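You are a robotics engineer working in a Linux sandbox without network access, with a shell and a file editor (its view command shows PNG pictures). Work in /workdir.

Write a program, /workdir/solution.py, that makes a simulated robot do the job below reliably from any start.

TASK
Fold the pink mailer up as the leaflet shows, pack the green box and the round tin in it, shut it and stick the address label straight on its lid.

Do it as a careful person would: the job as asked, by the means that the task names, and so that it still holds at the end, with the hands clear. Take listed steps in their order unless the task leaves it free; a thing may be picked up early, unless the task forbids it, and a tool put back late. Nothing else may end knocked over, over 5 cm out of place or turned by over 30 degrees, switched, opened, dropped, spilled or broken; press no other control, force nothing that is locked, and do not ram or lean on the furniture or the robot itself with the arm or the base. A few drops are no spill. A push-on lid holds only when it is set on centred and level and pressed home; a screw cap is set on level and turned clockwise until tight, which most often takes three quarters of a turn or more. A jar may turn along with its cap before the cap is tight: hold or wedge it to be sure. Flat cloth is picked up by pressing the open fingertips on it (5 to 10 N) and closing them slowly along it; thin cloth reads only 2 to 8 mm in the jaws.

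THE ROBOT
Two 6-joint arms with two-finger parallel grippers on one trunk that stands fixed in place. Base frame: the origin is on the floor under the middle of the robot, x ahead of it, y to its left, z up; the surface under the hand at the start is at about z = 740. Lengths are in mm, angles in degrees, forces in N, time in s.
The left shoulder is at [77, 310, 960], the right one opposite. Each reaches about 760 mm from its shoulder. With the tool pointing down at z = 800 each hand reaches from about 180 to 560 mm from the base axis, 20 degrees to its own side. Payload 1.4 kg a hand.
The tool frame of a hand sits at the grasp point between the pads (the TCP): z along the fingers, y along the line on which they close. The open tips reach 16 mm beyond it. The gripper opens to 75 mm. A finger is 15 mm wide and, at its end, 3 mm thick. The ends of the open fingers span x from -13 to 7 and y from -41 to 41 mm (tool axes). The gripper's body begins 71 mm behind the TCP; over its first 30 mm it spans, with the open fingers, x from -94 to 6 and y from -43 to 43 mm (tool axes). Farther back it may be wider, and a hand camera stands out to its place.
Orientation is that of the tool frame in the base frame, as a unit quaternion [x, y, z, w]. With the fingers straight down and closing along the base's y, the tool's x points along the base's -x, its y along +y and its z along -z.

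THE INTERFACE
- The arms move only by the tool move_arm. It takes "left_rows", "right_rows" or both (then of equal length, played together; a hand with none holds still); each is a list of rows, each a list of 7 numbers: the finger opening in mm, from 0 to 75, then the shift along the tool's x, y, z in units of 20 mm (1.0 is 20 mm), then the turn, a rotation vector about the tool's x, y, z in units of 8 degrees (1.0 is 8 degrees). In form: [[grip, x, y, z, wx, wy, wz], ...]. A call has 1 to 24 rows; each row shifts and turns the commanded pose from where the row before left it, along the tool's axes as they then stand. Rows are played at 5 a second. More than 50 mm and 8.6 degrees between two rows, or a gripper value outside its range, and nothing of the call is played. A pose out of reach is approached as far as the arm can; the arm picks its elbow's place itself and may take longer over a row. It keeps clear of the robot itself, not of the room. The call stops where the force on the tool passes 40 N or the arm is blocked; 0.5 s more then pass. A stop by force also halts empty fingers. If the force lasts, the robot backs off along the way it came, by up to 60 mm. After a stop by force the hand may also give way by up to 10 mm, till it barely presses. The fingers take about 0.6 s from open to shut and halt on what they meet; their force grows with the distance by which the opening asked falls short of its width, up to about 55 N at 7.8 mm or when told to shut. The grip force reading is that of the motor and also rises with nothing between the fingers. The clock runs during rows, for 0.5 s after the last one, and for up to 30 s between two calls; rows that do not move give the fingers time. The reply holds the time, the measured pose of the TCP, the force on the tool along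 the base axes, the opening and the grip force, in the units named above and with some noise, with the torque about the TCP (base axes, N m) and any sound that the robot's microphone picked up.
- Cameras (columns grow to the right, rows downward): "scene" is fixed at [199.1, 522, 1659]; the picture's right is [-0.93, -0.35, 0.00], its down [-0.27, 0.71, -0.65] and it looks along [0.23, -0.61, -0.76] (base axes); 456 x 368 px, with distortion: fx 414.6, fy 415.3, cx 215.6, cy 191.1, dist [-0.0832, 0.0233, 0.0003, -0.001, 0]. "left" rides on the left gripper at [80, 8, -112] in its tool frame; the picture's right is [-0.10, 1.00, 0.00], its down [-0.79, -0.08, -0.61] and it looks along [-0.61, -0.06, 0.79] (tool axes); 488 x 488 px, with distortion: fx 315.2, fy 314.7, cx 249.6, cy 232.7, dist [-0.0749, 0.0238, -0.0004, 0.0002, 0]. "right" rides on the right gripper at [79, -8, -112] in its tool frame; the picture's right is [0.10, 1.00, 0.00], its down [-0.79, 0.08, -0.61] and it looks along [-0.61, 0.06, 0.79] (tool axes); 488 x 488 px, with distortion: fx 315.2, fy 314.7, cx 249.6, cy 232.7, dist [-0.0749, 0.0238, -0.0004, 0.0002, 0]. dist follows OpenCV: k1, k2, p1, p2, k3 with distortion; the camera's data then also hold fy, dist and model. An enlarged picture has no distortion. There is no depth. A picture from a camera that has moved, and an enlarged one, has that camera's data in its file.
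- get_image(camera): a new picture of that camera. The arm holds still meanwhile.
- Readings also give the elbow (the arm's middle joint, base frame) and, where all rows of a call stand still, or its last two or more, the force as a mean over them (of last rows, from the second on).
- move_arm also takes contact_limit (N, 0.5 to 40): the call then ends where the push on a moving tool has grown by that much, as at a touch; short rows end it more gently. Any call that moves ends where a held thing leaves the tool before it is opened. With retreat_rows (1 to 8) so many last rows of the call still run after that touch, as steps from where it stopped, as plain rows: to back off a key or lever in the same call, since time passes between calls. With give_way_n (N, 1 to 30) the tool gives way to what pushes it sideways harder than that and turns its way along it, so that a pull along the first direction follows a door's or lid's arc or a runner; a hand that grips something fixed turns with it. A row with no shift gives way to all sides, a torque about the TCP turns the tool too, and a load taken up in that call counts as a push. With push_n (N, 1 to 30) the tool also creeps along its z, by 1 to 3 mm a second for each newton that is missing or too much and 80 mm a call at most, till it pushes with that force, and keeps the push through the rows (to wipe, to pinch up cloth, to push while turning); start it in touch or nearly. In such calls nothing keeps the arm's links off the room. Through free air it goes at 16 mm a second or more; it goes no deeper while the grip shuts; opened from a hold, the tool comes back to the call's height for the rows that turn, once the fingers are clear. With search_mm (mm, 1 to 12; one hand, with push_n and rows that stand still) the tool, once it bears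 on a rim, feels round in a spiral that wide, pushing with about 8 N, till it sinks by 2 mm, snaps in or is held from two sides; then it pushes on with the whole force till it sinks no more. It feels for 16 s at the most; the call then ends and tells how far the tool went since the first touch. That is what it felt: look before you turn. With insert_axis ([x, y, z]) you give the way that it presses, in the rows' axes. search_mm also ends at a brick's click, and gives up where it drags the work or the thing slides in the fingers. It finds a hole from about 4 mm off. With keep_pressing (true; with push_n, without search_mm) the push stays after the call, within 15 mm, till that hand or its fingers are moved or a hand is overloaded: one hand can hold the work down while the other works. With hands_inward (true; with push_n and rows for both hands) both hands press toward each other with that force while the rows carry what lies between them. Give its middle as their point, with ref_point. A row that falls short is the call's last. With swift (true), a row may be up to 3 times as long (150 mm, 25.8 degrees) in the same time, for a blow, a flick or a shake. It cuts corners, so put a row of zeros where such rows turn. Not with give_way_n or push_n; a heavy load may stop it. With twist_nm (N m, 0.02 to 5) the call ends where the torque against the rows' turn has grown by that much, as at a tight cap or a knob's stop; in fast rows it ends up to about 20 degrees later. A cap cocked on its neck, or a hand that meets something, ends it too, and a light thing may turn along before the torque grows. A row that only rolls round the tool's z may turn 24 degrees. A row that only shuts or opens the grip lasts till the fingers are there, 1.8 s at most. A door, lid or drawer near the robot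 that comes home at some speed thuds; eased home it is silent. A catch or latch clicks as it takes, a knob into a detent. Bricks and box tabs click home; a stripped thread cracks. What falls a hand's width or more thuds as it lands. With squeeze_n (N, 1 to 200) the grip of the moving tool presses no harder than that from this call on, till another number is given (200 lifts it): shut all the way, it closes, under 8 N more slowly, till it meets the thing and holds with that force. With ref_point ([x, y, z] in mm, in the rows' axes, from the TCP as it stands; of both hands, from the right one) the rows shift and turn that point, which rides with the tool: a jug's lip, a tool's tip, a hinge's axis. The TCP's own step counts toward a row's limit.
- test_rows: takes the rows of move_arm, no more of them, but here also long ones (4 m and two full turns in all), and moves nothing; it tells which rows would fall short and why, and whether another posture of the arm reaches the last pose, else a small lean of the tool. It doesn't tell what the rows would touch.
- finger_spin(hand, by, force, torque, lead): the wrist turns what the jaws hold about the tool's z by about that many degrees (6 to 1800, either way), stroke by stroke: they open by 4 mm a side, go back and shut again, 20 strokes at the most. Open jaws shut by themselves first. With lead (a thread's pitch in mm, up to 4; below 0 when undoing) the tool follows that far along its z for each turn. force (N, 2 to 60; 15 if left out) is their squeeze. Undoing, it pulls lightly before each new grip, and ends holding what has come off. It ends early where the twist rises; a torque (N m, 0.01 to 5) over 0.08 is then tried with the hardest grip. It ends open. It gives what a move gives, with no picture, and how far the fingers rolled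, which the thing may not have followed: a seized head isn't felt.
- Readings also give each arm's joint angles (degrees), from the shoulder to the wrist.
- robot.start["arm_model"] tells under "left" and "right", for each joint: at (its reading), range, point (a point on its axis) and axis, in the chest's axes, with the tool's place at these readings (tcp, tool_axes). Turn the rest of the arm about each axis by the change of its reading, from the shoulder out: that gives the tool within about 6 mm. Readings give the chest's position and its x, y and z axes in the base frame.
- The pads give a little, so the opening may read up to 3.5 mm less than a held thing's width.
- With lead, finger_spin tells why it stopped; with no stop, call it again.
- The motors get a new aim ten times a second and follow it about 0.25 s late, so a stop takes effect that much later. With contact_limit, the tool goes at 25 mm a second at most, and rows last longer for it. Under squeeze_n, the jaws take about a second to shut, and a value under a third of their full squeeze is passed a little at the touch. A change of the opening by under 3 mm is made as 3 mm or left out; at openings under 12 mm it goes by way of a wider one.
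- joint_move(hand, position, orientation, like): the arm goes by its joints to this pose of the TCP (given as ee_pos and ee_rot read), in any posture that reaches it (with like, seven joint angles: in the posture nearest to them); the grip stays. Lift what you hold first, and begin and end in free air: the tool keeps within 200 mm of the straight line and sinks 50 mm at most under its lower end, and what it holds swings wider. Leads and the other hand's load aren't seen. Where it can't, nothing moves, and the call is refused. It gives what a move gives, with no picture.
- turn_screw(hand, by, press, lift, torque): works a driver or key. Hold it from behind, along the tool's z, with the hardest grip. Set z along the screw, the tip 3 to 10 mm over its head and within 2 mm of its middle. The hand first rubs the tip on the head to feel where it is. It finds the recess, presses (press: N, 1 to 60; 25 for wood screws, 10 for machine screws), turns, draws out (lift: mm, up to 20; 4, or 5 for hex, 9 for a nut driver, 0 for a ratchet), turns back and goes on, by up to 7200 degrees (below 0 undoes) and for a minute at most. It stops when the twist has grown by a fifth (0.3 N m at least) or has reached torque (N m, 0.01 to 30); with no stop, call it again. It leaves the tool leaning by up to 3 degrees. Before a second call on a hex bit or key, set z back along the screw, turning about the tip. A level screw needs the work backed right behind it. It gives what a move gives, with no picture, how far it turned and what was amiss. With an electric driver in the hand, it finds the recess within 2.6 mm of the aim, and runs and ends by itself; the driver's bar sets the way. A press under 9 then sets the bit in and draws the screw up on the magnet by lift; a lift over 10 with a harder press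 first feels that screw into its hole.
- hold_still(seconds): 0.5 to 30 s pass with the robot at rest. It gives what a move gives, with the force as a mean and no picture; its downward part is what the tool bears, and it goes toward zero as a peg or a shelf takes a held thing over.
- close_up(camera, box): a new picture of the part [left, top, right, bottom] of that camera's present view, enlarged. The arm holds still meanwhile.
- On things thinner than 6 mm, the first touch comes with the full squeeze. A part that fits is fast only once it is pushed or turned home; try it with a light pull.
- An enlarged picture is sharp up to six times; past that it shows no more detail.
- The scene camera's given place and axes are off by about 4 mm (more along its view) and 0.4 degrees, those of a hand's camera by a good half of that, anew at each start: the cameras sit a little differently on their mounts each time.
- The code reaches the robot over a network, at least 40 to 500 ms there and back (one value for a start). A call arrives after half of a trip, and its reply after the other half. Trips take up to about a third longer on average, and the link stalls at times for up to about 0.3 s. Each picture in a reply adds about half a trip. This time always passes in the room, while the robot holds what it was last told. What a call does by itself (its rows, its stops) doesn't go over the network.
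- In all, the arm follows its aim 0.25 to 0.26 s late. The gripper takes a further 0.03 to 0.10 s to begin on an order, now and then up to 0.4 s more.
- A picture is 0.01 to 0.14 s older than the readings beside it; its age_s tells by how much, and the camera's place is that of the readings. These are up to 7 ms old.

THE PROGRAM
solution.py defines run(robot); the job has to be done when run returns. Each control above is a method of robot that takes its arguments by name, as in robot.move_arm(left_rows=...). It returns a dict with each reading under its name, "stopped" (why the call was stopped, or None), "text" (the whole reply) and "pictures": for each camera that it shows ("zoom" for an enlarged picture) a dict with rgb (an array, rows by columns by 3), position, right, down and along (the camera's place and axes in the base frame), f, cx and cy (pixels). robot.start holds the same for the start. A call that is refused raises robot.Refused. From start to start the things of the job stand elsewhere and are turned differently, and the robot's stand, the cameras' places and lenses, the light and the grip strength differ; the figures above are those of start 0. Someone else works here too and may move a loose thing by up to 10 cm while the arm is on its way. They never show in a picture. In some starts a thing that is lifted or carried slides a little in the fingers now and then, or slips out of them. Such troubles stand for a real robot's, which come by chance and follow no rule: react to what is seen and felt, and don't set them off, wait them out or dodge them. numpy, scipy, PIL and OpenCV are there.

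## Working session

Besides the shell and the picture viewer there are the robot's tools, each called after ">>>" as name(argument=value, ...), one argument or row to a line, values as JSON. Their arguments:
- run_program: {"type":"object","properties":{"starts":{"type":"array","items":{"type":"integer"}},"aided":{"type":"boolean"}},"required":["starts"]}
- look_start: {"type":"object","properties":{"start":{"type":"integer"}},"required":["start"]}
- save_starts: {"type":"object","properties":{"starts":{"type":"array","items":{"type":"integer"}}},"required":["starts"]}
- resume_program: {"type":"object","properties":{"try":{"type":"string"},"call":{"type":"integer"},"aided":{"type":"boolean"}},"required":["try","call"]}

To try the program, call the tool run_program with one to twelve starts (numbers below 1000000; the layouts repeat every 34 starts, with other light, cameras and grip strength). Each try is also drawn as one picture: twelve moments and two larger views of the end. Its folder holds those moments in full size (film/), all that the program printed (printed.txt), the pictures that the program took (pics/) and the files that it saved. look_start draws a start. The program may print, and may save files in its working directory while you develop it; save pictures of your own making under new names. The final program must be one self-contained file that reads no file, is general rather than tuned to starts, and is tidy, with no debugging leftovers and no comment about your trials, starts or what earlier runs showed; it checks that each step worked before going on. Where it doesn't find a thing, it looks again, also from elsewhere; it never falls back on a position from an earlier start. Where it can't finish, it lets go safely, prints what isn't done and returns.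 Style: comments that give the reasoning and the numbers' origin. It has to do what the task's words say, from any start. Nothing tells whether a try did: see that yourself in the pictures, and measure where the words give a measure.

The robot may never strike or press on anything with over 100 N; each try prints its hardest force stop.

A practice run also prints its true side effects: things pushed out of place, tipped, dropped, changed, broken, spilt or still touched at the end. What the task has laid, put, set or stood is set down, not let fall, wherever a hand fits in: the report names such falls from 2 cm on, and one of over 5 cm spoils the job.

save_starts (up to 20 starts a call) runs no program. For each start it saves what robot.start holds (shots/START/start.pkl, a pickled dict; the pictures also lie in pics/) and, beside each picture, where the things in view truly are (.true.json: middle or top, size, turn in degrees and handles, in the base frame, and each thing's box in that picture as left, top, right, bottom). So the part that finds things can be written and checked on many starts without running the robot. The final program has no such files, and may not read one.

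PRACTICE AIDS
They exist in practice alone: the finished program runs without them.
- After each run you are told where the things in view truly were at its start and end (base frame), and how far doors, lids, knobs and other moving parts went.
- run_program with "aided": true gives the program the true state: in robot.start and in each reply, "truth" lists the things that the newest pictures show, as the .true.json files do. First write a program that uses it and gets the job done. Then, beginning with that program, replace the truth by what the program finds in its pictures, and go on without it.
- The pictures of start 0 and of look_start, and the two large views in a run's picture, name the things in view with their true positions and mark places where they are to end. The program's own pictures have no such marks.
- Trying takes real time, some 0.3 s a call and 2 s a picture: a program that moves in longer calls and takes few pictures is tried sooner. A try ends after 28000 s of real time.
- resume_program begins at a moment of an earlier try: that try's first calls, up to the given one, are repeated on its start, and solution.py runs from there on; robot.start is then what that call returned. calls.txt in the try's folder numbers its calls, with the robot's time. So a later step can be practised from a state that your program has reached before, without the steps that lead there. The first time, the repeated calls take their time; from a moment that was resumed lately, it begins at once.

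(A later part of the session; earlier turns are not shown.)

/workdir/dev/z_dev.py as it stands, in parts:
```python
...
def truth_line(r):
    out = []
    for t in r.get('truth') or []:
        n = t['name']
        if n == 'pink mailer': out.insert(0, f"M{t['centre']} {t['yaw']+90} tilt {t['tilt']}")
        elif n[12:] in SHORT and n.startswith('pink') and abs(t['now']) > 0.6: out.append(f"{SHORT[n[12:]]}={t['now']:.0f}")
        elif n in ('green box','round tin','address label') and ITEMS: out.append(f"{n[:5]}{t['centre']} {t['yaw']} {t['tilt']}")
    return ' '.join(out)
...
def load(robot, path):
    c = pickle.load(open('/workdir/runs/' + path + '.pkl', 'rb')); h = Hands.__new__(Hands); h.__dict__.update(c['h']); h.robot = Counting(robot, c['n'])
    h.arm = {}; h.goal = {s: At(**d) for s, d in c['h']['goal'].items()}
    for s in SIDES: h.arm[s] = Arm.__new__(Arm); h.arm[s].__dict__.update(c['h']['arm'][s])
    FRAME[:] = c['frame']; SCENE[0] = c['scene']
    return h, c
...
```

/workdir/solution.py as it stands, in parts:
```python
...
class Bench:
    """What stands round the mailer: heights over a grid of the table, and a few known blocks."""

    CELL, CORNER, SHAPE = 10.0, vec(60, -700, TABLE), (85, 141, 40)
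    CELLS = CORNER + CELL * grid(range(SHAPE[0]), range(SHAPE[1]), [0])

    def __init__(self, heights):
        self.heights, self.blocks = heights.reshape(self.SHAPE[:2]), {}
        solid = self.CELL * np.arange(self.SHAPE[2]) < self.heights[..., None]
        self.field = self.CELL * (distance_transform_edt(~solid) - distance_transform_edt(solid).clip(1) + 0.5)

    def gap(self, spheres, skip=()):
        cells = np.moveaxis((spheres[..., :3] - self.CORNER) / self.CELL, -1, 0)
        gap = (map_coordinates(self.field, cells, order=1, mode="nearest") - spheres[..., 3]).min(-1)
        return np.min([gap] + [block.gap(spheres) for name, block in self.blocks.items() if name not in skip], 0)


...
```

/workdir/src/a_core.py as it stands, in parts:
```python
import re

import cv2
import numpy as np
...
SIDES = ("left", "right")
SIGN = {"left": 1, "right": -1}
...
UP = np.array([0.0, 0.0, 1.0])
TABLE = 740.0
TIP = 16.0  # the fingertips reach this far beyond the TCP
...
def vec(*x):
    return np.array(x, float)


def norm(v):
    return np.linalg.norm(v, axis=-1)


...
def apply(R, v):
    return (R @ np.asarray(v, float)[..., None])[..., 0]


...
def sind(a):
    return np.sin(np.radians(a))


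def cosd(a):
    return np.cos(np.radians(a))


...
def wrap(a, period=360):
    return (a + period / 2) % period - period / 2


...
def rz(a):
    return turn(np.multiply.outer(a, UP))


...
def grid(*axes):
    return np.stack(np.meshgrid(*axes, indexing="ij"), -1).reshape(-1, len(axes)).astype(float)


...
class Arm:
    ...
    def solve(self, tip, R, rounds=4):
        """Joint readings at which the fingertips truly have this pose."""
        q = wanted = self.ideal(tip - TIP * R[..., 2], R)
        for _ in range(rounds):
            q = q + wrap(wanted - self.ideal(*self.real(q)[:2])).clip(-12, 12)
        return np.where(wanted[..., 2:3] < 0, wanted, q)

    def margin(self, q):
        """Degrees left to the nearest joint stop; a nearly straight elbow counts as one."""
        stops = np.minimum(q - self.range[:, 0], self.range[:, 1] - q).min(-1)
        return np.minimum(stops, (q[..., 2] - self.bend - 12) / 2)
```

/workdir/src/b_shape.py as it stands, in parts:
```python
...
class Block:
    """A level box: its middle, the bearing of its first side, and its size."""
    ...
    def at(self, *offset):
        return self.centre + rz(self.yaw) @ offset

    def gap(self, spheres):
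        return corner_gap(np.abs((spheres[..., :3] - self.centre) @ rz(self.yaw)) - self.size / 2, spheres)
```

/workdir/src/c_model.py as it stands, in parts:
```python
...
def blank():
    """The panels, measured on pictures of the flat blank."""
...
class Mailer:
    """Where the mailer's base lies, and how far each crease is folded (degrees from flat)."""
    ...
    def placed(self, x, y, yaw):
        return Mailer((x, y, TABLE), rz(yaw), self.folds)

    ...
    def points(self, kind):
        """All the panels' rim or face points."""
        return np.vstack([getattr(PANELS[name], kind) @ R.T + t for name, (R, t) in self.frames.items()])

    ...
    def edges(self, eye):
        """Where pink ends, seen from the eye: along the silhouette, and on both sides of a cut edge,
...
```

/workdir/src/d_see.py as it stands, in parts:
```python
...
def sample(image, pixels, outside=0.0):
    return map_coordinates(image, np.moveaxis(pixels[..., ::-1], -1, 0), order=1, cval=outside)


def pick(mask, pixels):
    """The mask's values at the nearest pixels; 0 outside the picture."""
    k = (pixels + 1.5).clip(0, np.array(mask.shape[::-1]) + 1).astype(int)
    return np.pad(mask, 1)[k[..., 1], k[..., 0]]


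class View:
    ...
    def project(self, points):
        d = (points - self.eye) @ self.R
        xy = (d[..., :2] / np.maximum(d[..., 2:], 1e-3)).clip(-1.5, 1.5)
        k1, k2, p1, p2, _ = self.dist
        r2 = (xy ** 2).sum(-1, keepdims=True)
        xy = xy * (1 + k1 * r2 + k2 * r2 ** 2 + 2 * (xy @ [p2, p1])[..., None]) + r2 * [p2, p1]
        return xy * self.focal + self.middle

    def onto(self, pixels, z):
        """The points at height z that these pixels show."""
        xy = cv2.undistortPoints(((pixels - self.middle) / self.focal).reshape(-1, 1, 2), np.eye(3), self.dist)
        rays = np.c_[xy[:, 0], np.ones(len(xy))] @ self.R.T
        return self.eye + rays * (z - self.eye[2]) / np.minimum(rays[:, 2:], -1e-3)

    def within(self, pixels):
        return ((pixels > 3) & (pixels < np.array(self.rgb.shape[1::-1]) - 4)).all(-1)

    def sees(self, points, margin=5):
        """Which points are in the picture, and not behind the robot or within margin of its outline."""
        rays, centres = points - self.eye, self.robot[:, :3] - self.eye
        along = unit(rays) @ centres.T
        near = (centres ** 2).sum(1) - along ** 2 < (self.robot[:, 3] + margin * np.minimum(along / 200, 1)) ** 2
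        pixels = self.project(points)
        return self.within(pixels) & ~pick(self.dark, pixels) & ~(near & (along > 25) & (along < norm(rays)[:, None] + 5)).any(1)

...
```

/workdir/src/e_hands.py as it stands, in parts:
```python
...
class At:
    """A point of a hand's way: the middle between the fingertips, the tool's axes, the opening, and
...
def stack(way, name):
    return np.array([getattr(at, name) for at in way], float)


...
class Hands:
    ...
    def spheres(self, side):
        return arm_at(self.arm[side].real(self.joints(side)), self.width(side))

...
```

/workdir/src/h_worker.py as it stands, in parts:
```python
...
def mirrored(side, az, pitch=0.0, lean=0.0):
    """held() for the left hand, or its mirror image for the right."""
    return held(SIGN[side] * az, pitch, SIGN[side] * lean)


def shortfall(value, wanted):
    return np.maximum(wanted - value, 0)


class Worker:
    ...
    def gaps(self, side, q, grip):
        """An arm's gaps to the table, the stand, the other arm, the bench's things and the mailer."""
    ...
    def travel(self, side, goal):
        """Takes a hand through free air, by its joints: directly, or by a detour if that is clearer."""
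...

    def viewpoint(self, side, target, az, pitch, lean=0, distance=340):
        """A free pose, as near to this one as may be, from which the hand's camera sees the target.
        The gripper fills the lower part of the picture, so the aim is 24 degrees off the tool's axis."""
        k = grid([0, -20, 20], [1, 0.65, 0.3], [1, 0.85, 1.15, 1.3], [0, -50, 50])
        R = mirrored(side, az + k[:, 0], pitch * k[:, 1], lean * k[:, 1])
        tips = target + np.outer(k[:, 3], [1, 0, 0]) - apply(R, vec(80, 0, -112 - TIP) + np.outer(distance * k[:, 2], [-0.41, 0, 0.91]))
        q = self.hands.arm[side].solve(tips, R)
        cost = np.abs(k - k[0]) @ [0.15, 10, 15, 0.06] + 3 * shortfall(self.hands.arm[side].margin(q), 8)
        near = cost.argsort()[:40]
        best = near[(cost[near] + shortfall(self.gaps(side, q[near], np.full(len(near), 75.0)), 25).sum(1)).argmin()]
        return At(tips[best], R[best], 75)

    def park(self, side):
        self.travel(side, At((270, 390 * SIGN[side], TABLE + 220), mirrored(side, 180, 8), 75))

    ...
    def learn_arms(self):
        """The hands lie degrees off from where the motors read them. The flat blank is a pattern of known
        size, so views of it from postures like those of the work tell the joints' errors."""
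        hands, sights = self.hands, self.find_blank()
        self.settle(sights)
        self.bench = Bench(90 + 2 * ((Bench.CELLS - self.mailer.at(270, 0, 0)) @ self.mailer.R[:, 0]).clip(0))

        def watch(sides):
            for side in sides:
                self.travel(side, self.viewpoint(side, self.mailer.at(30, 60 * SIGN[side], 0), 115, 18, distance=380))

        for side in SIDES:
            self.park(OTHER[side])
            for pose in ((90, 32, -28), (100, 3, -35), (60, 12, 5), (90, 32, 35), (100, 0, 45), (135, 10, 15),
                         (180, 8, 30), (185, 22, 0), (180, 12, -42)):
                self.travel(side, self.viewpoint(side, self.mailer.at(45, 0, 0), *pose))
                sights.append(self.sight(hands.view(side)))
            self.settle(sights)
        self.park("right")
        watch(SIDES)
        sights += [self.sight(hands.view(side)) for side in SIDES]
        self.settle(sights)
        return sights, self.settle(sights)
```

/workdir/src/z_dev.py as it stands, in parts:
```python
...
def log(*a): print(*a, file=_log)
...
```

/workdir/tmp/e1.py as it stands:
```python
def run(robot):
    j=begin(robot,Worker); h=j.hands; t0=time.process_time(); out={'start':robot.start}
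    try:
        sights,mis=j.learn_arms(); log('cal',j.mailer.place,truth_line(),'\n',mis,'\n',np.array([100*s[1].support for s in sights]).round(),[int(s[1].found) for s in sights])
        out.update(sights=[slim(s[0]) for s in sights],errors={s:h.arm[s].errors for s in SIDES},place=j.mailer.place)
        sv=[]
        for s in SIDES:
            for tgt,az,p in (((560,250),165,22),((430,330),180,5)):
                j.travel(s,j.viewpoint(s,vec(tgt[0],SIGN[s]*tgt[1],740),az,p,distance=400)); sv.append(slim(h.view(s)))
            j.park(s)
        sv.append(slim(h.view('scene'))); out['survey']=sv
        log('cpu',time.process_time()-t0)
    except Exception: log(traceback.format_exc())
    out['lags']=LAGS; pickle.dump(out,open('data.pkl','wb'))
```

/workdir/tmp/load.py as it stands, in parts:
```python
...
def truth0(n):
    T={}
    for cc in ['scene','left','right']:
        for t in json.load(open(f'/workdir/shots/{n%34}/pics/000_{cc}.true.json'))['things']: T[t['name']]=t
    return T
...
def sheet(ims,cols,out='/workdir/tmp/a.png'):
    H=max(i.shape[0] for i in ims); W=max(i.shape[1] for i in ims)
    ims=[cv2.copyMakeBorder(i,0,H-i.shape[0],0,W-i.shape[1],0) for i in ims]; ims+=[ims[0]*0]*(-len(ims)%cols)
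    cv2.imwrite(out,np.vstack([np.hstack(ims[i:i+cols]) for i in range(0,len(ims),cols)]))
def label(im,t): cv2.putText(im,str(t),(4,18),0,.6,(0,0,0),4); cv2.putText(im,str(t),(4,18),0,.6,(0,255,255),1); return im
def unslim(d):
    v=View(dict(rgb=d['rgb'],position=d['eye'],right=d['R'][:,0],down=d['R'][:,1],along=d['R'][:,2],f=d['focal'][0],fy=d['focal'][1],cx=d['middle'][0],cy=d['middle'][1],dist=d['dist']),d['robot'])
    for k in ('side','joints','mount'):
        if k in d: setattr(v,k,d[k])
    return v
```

```bash
cd /workdir; python3 - <<'E'
s=open('src/h_worker.py').read()
a=s.index("    def viewpoint"); b=s.index("    def park")
s=s[:a]+'''    def face(self, side, target, az, pitch, lean=0, distance=340):
        """Takes a hand to a free pose, as near to this one as may be, from which its camera sees the
        target. The gripper fills the picture's lower part, so the aim is 24 degrees off the tool's axis."""
        k = grid([0, -20, 20], [1, 0.6, 0.2], [1, 0.85, 1.2], [0, -60, 60], [0, 60, 120])
        R = mirrored(side, az + k[:, 0], pitch * k[:, 1], lean * k[:, 1])
        tips = target + np.c_[k[:, 3], SIGN[side] * k[:, 4], 0 * k[:, 4]]
        tips -= apply(R, vec(80, 0, -112 - TIP) + np.outer(distance * k[:, 2], [-0.41, 0, 0.91]))
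        q = self.hands.arm[side].solve(tips, R)
        cost = np.abs(k - k[0]) @ [0.15, 10, 15, 0.06, 0.06] + 3 * shortfall(self.hands.arm[side].margin(q), 8)
        near = cost.argsort()[:60]
        lack = shortfall(self.gaps(side, q[near], np.full(len(near), 75.0)), 25).sum(1)
        best = near[(cost[near] + 2 * lack).argmin()]
        with suppress(Failed):  # the view from where the hand gets to may still serve
            self.travel(side, At(tips[best], R[best], 75))

'''+s[b:]
s=s.replace("self.travel(side, self.viewpoint(side, self.mailer.at(30, 60 * SIGN[side], 0), 115, 18, distance=380))","self.face(side, self.mailer.at(30, 60 * SIGN[side], 0), 115, 18, distance=380)")
s=s.replace("self.travel(side, self.viewpoint(side, self.mailer.at(45, 0, 0), *pose))","self.face(side, self.mailer.at(45, 0, 0), *pose)")
open('src/h_worker.py','w').write(s)
s=open('src/a_core.py').read().replace("import re\n","import re\nfrom contextlib import suppress\n",1); open('src/a_core.py','w').write(s)
s=open('tmp/e1.py').read().replace("j.travel(s,j.viewpoint(s,vec(tgt[0],SIGN[s]*tgt[1],740),az,p,distance=400))","j.face(s,vec(tgt[0],SIGN[s]*tgt[1],740),az,p,distance=400)"); open('tmp/e1.py','w').write(s)
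E
cat > tmp/t.py <<'E'
exec(open('tmp/load.py').read())
ims=[]
for r in ('077_start37','078_start75','078_start83','078_start85'):
  D=pickle.load(open(f'runs/{r}/data.pkl','rb'))
  for s in D['survey'][:4]+D['sights'][-2:]: ims.append(cv2.resize(s['rgb'][...,::-1],(320,320),interpolation=cv2.INTER_AREA))
sheet(ims,6)
E
python3 tmp/t.py
```

```text
(no output)
```

View /workdir/tmp/a.png

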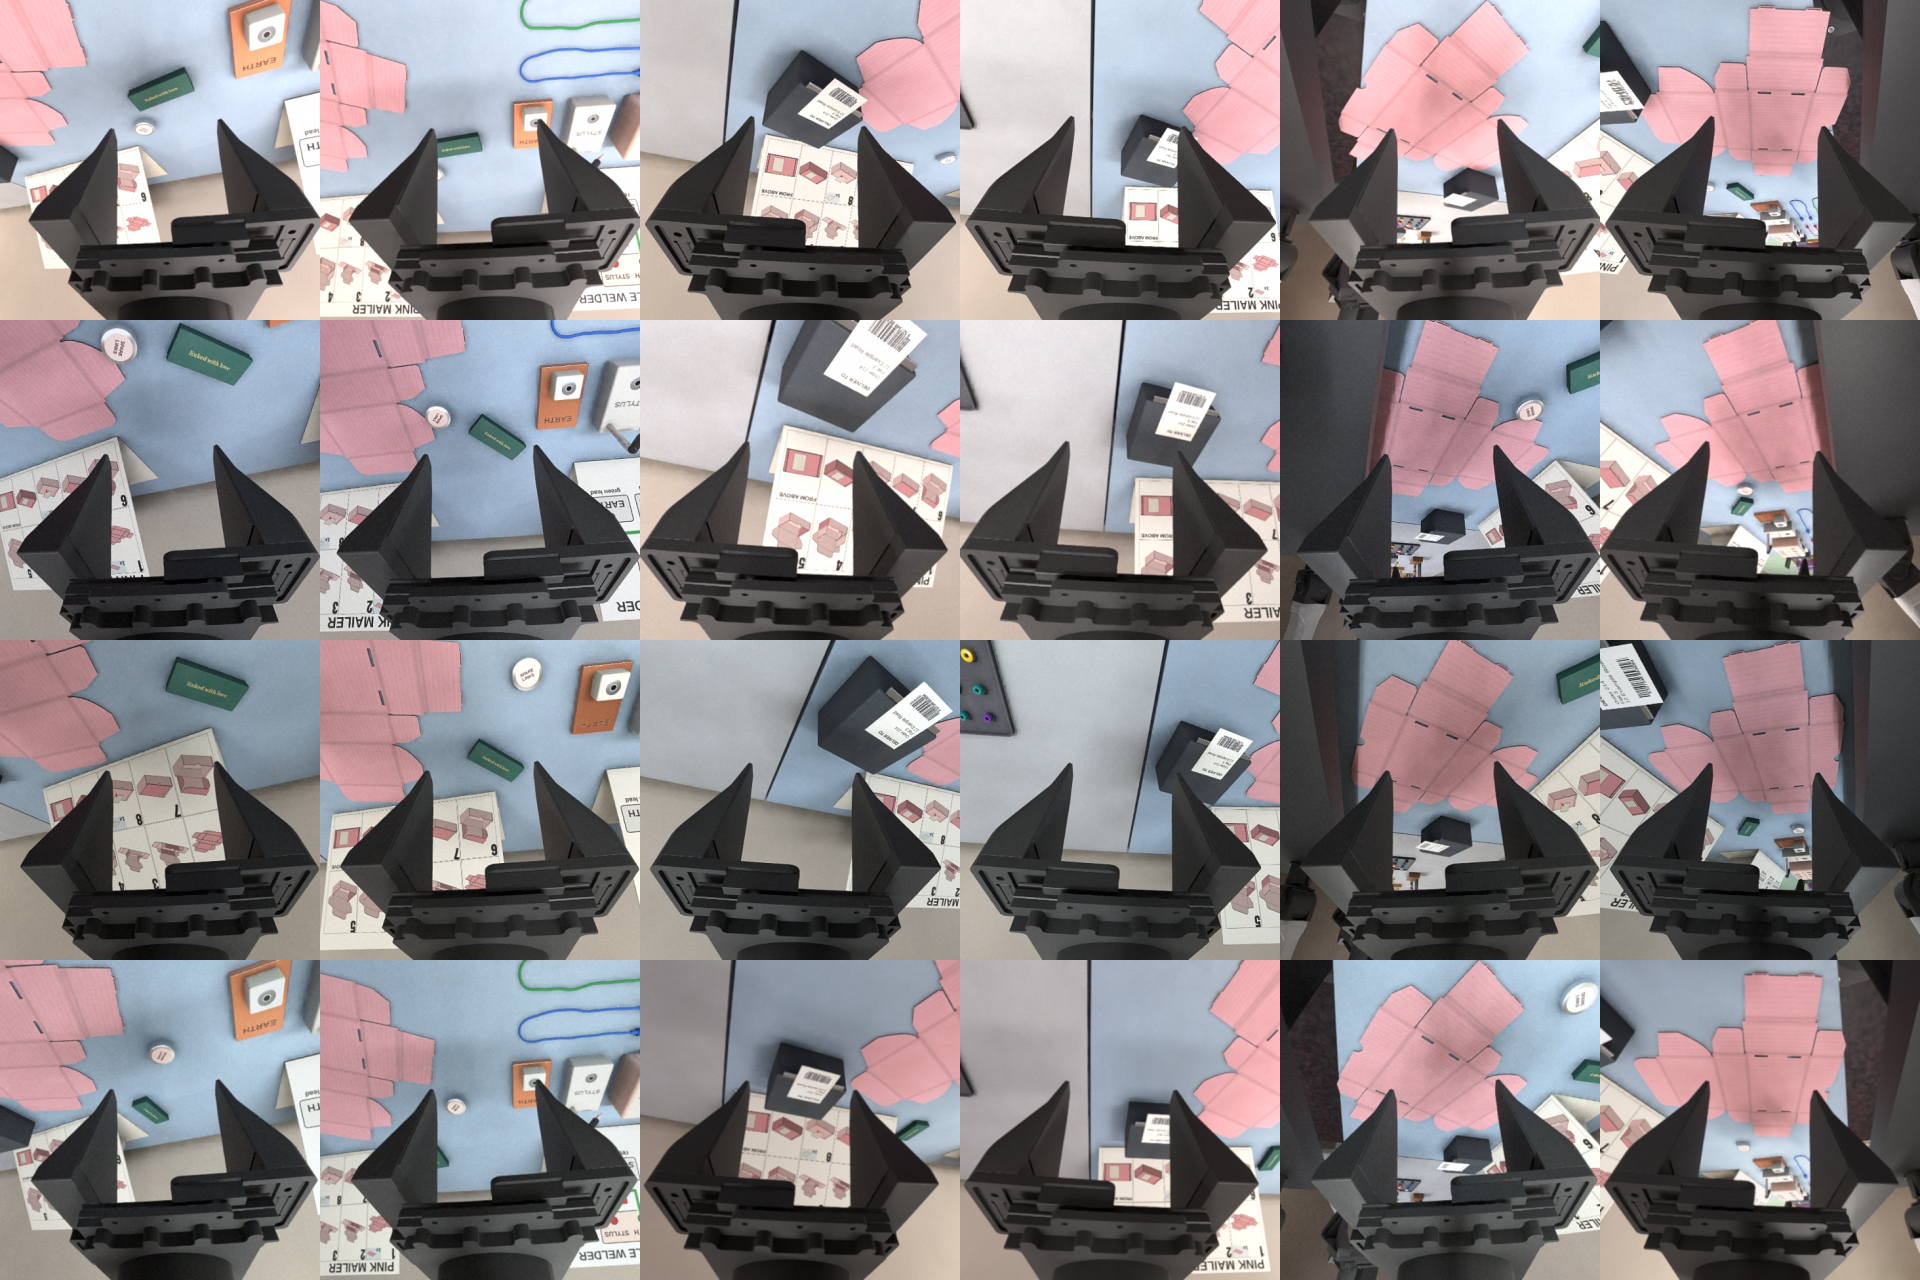

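```bash
cd /workdir; cat >> tmp/load.py <<'E'
def dataset(r):
    D=pickle.load(open(f'/workdir/runs/{r}/data.pkl','rb')); n=int(r.split('start')[1]); T=truth0(n); t=T['pink mailer']
    a=vec(*t['centre'][:2],t['yaw']+90); b=D['place']; G={}
    for k,v in T.items():
        G[k]=vec(*(rz(b[2]-a[2])[:2,:2]@(vec(*v['centre'][:2])-a[:2])+b[:2]),v['centre'][2],v.get('yaw',0)+b[2]-a[2])
    return D,Mailer((0,0,TABLE),np.eye(3)).placed(*b),G
E
cat > tmp/t.py <<'E'
exec(open('tmp/load.py').read())
for r in ('077_start37','077_start65','078_start75','078_start83','078_start85'):
  D,m,G=dataset(r); V=[unslim(s) for s in D['sights']+D['survey'][:4]]
  for side in SIDES:
    acc={}
    for v in V:
      if v.side!=side: continue
      P,W,_=m.edges(v.eye); ring=P+12*W; ring=ring[(m.gap(np.c_[ring,0*ring[:,0]][:,None])>5)&(ring[:,0]>260)]
      def col(p):
          k=v.within(v.project(p))&~pick(v.dark,v.project(p))
          if k.sum()<1: return None
          c=np.median(np.stack([sample(v.rgb[...,i].astype(float),v.project(p[k])) for i in range(3)],1),0); return None if c.max()>250 else np.log(c+1)
      t=col(ring)
      if t is None: continue
      f=lambda c: vec(c[0]-c[1],c[2]-c[1],c[1])
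      acc.setdefault('table',[]).append(f(t))
      L=G['address label']; 
      for name,p in (('pink',m.points('face')),('tin',G['round tin'][:3]+[[0,17,9],[17,0,9],[0,-17,9],[-17,0,9]]),('label',L[:3]+vec([27,0,0],[-27,0,0],[27,20,0],[-27,20,0])@rz(L[3]).T),('grey',vec([300,-520,740],[400,-530,740]))):
          c=col(p) if v.sees(p).mean()>.5 else None
          if c is not None: acc.setdefault(name,[]).append(f(c)-f(t))
      p=G['green box'][:3]+vec([0,12,9],[0,-12,9],[12,0,9]); 
      if v.within(v.project(p)).all():
          c=np.log(np.median(np.stack([sample(v.rgb[...,i].astype(float),v.project(p)) for i in range(3)],1),0)+1); acc.setdefault('box',[]).append(f(c)-f(t))
    print(r[-7:],side[0],' '.join(f'{k} {np.median(a,0)}'+(f'±{np.std(a,0)[:2]}' if k=='table' else '') for k,a in acc.items()))
E
python3 tmp/t.py
```

```text
Traceback (most recent call last):
  File "/workdir/tmp/t.py", line 3, in <module>
    D,m,G=dataset(r); V=[unslim(s) for s in D['sights']+D['survey'][:4]]
          ~~~~~~~^^^
  File "<string>", line 32, in dataset
KeyError: 'centre'
```

```bash
cd /workdir; sed -i 's/    for k,v in T.items():$/    for k,v in T.items():\n        if "centre" not in v: continue/' tmp/load.py; python3 tmp/t.py
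```

```text
start37 l table [-0.04  0.07  5.35]±[0.02 0.01] pink [ 0.4  -0.05 -0.14] grey [ 0.09 -0.07  0.1 ] label [ 0.06 -0.08  0.07] box [-0.02 -0.24 -0.15] tin [ 0.07 -0.11  0.15]
start37 r table [-0.08  0.09  5.3 ]±[0.01 0.  ] pink [ 0.37 -0.06 -0.09] box [-0.05 -0.22 -0.17] tin [ 0.07 -0.08  0.17] grey [ 0.09 -0.09  0.09]
start65 l table [-0.19  0.17  5.  ]±[0.01 0.  ] pink [ 0.41 -0.05 -0.05] grey [ 0.11 -0.09  0.  ] box [-0.26 -0.17 -0.28] tin [ 0.18 -0.13  0.34]
start65 r table [-0.11  0.12  5.06]±[0.01 0.  ] pink [ 0.4  -0.05 -0.06] tin [ 0.11 -0.1   0.25] label [ 0.11 -0.12  0.35] box [-0.13 -0.23 -0.47] grey [ 0.1  -0.08  0.01]
start75 l table [-0.12  0.13  5.08]±[0.   0.01] pink [ 0.4  -0.05 -0.05] tin [ 0.18 -0.13  0.12] grey [ 0.1  -0.08  0.14] box [-0.27 -0.19 -0.27]
start75 r table [-0.06  0.08  5.27]±[0.01 0.01] pink [ 0.39 -0.05 -0.13] tin [ 0.12 -0.09  0.15] box [-0.28 -0.18 -0.47] grey [ 0.09 -0.08  0.27]
start83 l table [-0.1   0.08  5.05]±[0.01 0.01] pink [ 0.4  -0.05 -0.06] grey [ 0.08 -0.06 -0.89] box [-0.37 -0.18 -0.45] tin [ 0.1  -0.11  0.37]
start83 r table [-0.12  0.1   5.04]±[0.01 0.01] pink [ 0.4  -0.05 -0.06] tin [ 0.13 -0.09  0.21] box [-0.36 -0.18 -0.56]
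start85 l table [-0.11  0.1   5.18]±[0.01 0.  ] pink [ 0.39 -0.05 -0.03] tin [ 0.11 -0.11  0.22] grey [ 0.09 -0.06 -0.06] box [-0.36 -0.19 -0.49] label [ 0.1  -0.1   0.29]
start85 r table [-0.06  0.07  5.2 ]±[0.01 0.  ] pink [ 0.38 -0.05 -0.08] tin [ 0.09 -0.08  0.22] box [-0.06 -0.18 -0.93] grey [ 0.09 -0.06 -0.06]
```

```bash
cd /workdir; cat > src/g_bench.py <<'E'


# ---------------------------------------------------------------------------- the bench

def chroma(view):
    """The logarithms of red and of blue over green; shade and exposure leave them alone."""
    c = np.log(cv2.GaussianBlur(view.rgb.astype(np.float32), (0, 0), 0.7) + 1)
    return c[..., [0, 2]] - c[..., 1:2]


def table_colour(views):
    """The table's chroma in one camera, taken from a band round the flat blank."""
    bands = []
    for view in views:
        away = cv2.distanceTransform((~view.pink).astype(np.uint8), cv2.DIST_L2, 3)
        bands.append(chroma(view)[(away > 6) & (away < 14) & ~view.dark & (view.rgb.max(-1) < 250)])
    return np.median(np.vstack(bands), 0)


def colour_masks(view, table):
    """Against the table's chroma, white and grey read (0.10, -0.09) and the green box (-0.3, -0.19)."""
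    red, blue = np.moveaxis(chroma(view) - table, -1, 0)
    light = cv2.GaussianBlur(view.rgb[..., 1], (0, 0), 0.7).astype(float)
    bare = (np.hypot(red, blue) < 0.065) & (light > 85)
    level = np.median(light[bare]) if bare.sum() > 2000 else 1.05 * np.median(light[view.pink | (light > 120)])
    green = (blue < -0.1) & (red - 0.5 * blue < 0.02) & (light > 35)
    pale = (red - blue > 0.5 * np.minimum(0.19, table[1] - table[0])) & ~view.pink & ~green
    return {"bare": bare & (light > 0.6 * level), "green box": green, "tin": pale & (light > 0.55 * level),
            "label": pale & (light > min(1.02 * level, 235))}


BOX_CORNERS = grid([-0.5, 0.5], [-0.5, 0.5], [-0.5, 0.5])
ROUND = np.c_[cosd(np.arange(0, 360, 15)), sind(np.arange(0, 360, 15))]
# Each thing's size, the height of its middle over the table, and the corners of its hull.
THINGS = {"green box": (vec(107, 42, 18), 9, BOX_CORNERS),
          "tin": (vec(44, 44, 17), 8.5, np.c_[np.tile(ROUND / 2, (2, 1)), np.repeat([-0.5, 0.5], len(ROUND))]),
          "label": (vec(80, 60, 0.3), 75.3, BOX_CORNERS)}


def spot(view, masks, name, floor=TABLE):
    """The patch of the thing's colour whose outline fits its shape best, as a Block; None if none fits
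    to 2 mm. Outlines are compared by how far they reach in each of 24 directions."""
    size, height, corners = THINGS[name]
    mask = cv2.morphologyEx(masks[name].astype(np.uint8), cv2.MORPH_OPEN, np.ones((3, 3)))
    found = []
    for patch in cv2.findContours(mask, cv2.RETR_LIST, cv2.CHAIN_APPROX_NONE)[0]:
        pixels = patch[:, 0].astype(float)
        if len(pixels) < 40 or not view.within(pixels).all():
            continue
        middle, sides, yaw = cv2.minAreaRect(view.onto(pixels, floor + height)[:, :2].astype(np.float32))
        if not 0.75 < max(sides) / size[0] < 1.8 or not 0.75 < min(sides) / size[1] < 1.8:
            continue
        reach, scale = (pixels @ ROUND.T).max(0) + 0.5, norm(view.eye - [*middle, floor]) / view.focal[0]

        def misses(x):
            return scale * ((view.project(corners * size @ rz(x[2]).T + [*x[:2], floor + height]) @ ROUND.T).max(0) - reach)

        best = least_squares(misses, [*middle, yaw + 90 * (sides[0] < sides[1])], loss="soft_l1")
        block = Block((*best.x[:2], floor + height), wrap(best.x[2], 180), size)
        block.misfit, block.range = np.sqrt(np.mean(best.fun ** 2)), scale * view.focal[0]
        found.append(block)
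    return min((block for block in found if block.misfit < 2), key=lambda block: block.misfit, default=None)


class Bench:
    """What stands round the mailer: heights over a grid of the table, and a few known blocks."""

    CELL, CORNER, SHAPE = 10.0, vec(60, -700, TABLE), (85, 141, 40)
    CELLS = CORNER + CELL * grid(range(SHAPE[0]), range(SHAPE[1]), [0])

    def __init__(self, heights, edge=0.0):
        self.heights, self.edge, self.blocks = heights.reshape(self.SHAPE[:2]), edge, {}
        solid = self.CELL * np.arange(self.SHAPE[2]) < self.heights[..., None]
        self.field = self.CELL * (distance_transform_edt(~solid) - distance_transform_edt(solid).clip(1) + 0.5)

    def gap(self, spheres, skip=()):
        cells = np.moveaxis((spheres[..., :3] - self.CORNER) / self.CELL, -1, 0)
        gap = (map_coordinates(self.field, cells, order=1, mode="nearest") - spheres[..., 3]).min(-1)
        return np.min([gap] + [block.gap(spheres) for name, block in self.blocks.items() if name not in skip], 0)

    def note(self, name, block):
        self.blocks[name] = block
        if name == "label":  # it sticks out 25 mm from the top of its feeder
            self.blocks["feeder"] = Block(block.at(43, 0, -38), block.yaw, (118, 120, 75))


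def survey(views, masks, blank, things):
    """The bench as these views show it: there is free air along every ray that ends on bare table."""
    levels = np.arange(0, 101, 10)
    voxels = Bench.CELLS[:, None] + np.outer(levels, UP)
    flat = np.c_[Bench.CELLS, np.zeros(len(Bench.CELLS))][:, None]
    free, under = np.zeros(voxels.shape[:2], bool), blank.gap(flat) < 8
    for view, mask in zip(views, masks):
        # Opening the mask drops small blue patches, as on the leaflet; closing it drops the thin leads.
        bare = cv2.morphologyEx(mask["bare"].astype(np.uint8), cv2.MORPH_OPEN, np.ones((9, 9))) > 0
        free |= pick(bare, view.project(voxels)) & (norm(voxels - view.eye) < 3 * (view.eye[2] - voxels[..., 2]))
    clear = free[:, 0] | under
    for name, block in things.items():  # these have blocks of their own
        block = Block(block.at(43, 0, -75), block.yaw, (150, 150, 9)) if name == "label" else block
        clear |= block.gap(flat) < 25
    clear = clear.reshape(Bench.SHAPE[:2])
    x = Bench.CELLS[:, 0].reshape(clear.shape)
    edge = np.percentile(x[free[:, 0].reshape(clear.shape).argmax(0), 0][50:95], 20)
    clear |= x < edge + 40
    heights = np.where(free.any(1), levels[free.argmax(1)], 110).reshape(clear.shape)
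    # What hides the table's far side is taken for an easel that leans back at 65 degrees.
    behind = x - np.maximum.accumulate(np.where(clear, x, 0), 0)
    heights = np.where(heights > 100, np.where(x > 450, np.maximum(110, 20 + 2.2 * behind), 110), heights)
    bench = Bench(np.where(clear, 0, heights), edge)
    for name, block in things.items():
        bench.note(name, block)
    return bench
E
cat > tmp/t.py <<'E'
exec(open('tmp/load.py').read())
ims=[];maps=[]
for r in ('077_start37','077_start65','078_start75','078_start83','078_start85'):
  D,m,G=dataset(r); V=[unslim(s) for s in D['sights']+D['survey'][:4]]
  tc={s:table_colour([v for v in V[:-4] if v.side==s]) for s in SIDES}; t0=time.time(); M=[colour_masks(v,tc[v.side]) for v in V]
  things={}
  for name,tn,dy in (('green box','green box',0),('tin','round tin',0),('label','address label',90)):
    out=[]
    for k,(v,mk) in enumerate(zip(V,M)):
      b=spot(v,mk,name)
      if b:
        d=b.centre[:2]-G[tn][:2]; out.append(f'{k}:({d[0]:.0f},{d[1]:.0f},{wrap(b.yaw-G[tn][3]-dy,180) if name!="tin" else 0:.0f}|{b.misfit:.1f},{b.range:.0f})')
        if name not in things or b.misfit+b.range/300<things[name].misfit+things[name].range/300: things[name]=b
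    print(r[-7:],name,*out)
  B=survey(V,M,m,things); print(time.time()-t0,B.edge)
  im=cv2.applyColorMap((B.heights.clip(0,200)*1.27).astype('u1'),cv2.COLORMAP_JET); im=cv2.resize(im,None,fx=4,fy=4,interpolation=cv2.INTER_NEAREST)
  px=lambda p:((p[...,[1,0]]-Bench.CORNER[[1,0]])*.4+2).astype(int)
  for p in px(m.points('rim')): cv2.circle(im,p.tolist(),1,(200,150,255),-1)
  for b in B.blocks.values(): cv2.polylines(im,[px(np.array([b.at(*(b.size*[i,j,0]/2)) for i,j in((1,1),(1,-1),(-1,-1),(-1,1))]))],True,(255,255,255))
  maps.append(label(np.ascontiguousarray(im[::-1,::-1]),r))
  for k in (-4,-2):
    im=V[k].rgb[...,::-1].copy()
    for n,c in(('bare',(255,100,0)),('green box',(0,255,0)),('tin',(0,200,255)),('label',(0,0,255))): im[M[k][n]]=c
    ims.append(cv2.resize(im,(282,282),interpolation=cv2.INTER_AREA))
sheet([np.vstack([a,np.hstack(ims[2*i:2*i+2])]) for i,a in enumerate(maps)],3)
E
python3 tmp/t.py
```

```text
start37 green box
start37 tin
start37 label 0:(-4,-2,1|1.8,662) 7:(4,3,-4|1.8,502) 17:(1,1,-0|1.6,472) 24:(0,-0,1|1.6,353)
0.9947412014007568 210.0
start65 green box
start65 tin
start65 label 1:(-0,0,-0|0.6,386) 5:(0,-1,-3|1.4,629) 12:(-86,641,-20|1.4,609) 20:(-3,-2,0|1.0,705) 24:(0,1,0|0.3,343)
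0.7723746299743652 222.00000000000003
start75 green box
start75 tin 11:(-2,7,0|1.7,519)
start75 label 1:(2,1,1|0.5,357) 12:(1,669,3|1.5,609) 25:(1,1,1|0.4,385)
0.9212968349456787 180.0
start83 green box
start83 tin 23:(1,1,0|1.1,358)
start83 label 1:(-0,1,1|0.7,388) 3:(-2,0,1|1.1,526) 24:(-1,1,0|1.0,344) 25:(-0,1,1|0.9,421)
0.8934133052825928 170.0
start85 green box
start85 tin
start85 label 0:(-4,0,2|1.8,684) 11:(-76,540,-8|1.4,662) 20:(-3,0,6|1.4,649) 24:(1,-0,1|0.8,382)
0.8451862335205078 210.0
```

View /workdir/tmp/a.png

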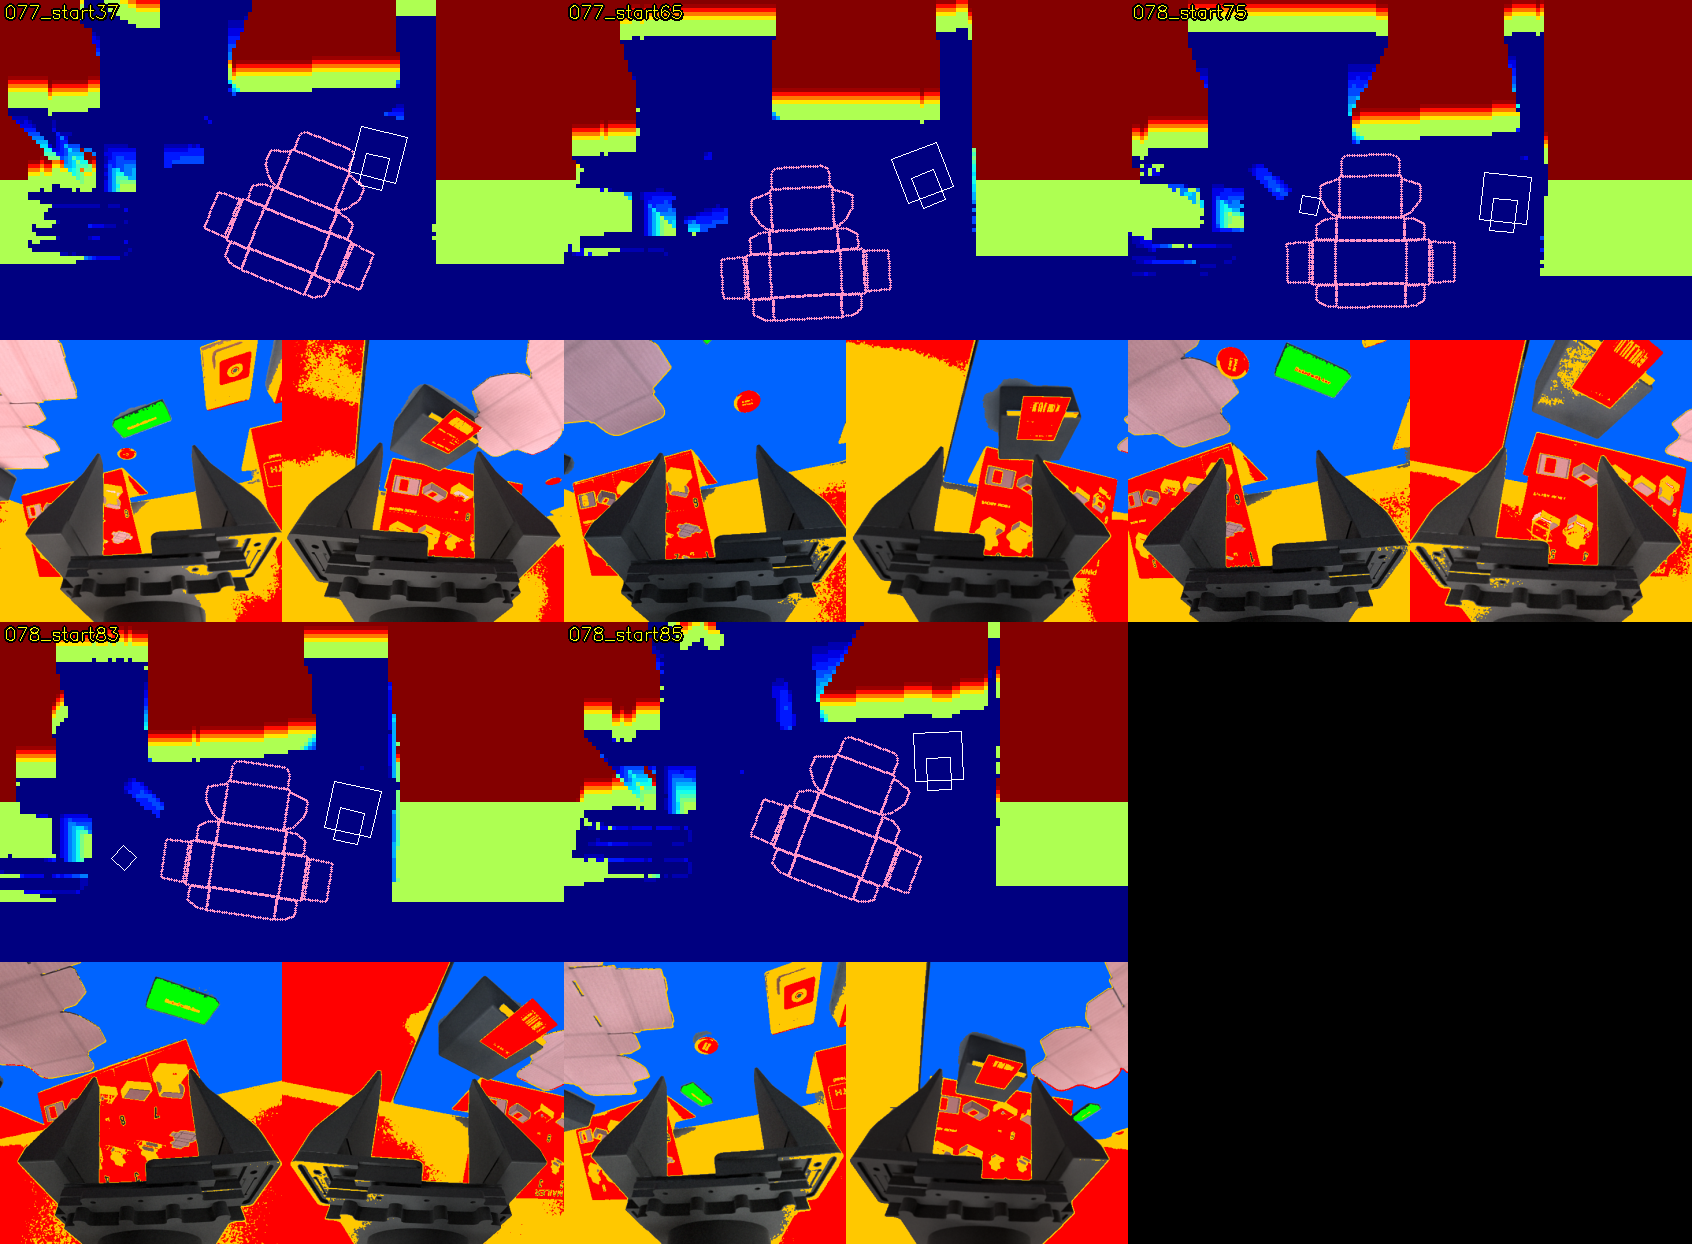

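```bash
cd /workdir; cat > tmp/t.py <<'E'
exec(open('tmp/load.py').read())
ims=[]
for r in ('077_start37','077_start65','078_start75','078_start83','078_start85'):
  D,m,G=dataset(r); V=[unslim(s) for s in D['sights']+D['survey'][:4]]
  tc={s:table_colour([v for v in V[:-4] if v.side==s]) for s in SIDES}
  for name,tn in (('green box','green box'),('tin','round tin')):
    size,hh,C=THINGS[name]; P=C*size@rz(G[tn][3]).T+[*G[tn][:2],740+hh]
    vs=sorted([v for v in V if v.sees(P).mean()>(.7 if name=='tin' else 0) or (name!='tin' and v.within(v.project(P)).all() and v.project(P)[:,1].max()<200)],key=lambda v:norm(v.eye-P[0]))
    vs=[v for v in vs if v.within(v.project(P)).all()]
    for v in vs[:2]:
      p=v.project(P); c=p.mean(0); w=np.abs(p-c).max()*1.3; S=110/w; A=np.array([[S,0,110-S*c[0]],[0,S,110-S*c[1]]])
      im=cv2.warpAffine(v.rgb[...,::-1],A,(220,220),flags=cv2.INTER_CUBIC); mk=colour_masks(v,tc[v.side])[name].astype('u1')
      cs=cv2.findContours(cv2.warpAffine(mk,A,(220,220),flags=cv2.INTER_NEAREST),cv2.RETR_LIST,1)[0]; im2=im.copy(); cv2.drawContours(im2,cs,-1,(0,255,255))
      for q in p*S+A[:,2]: cv2.circle(im2,q.round().astype(int).tolist(),1,(0,0,255),-1)
      ims+=[im,im2]
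sheet(ims,8)
E
python3 tmp/t.py
```

```text
(no output)
```

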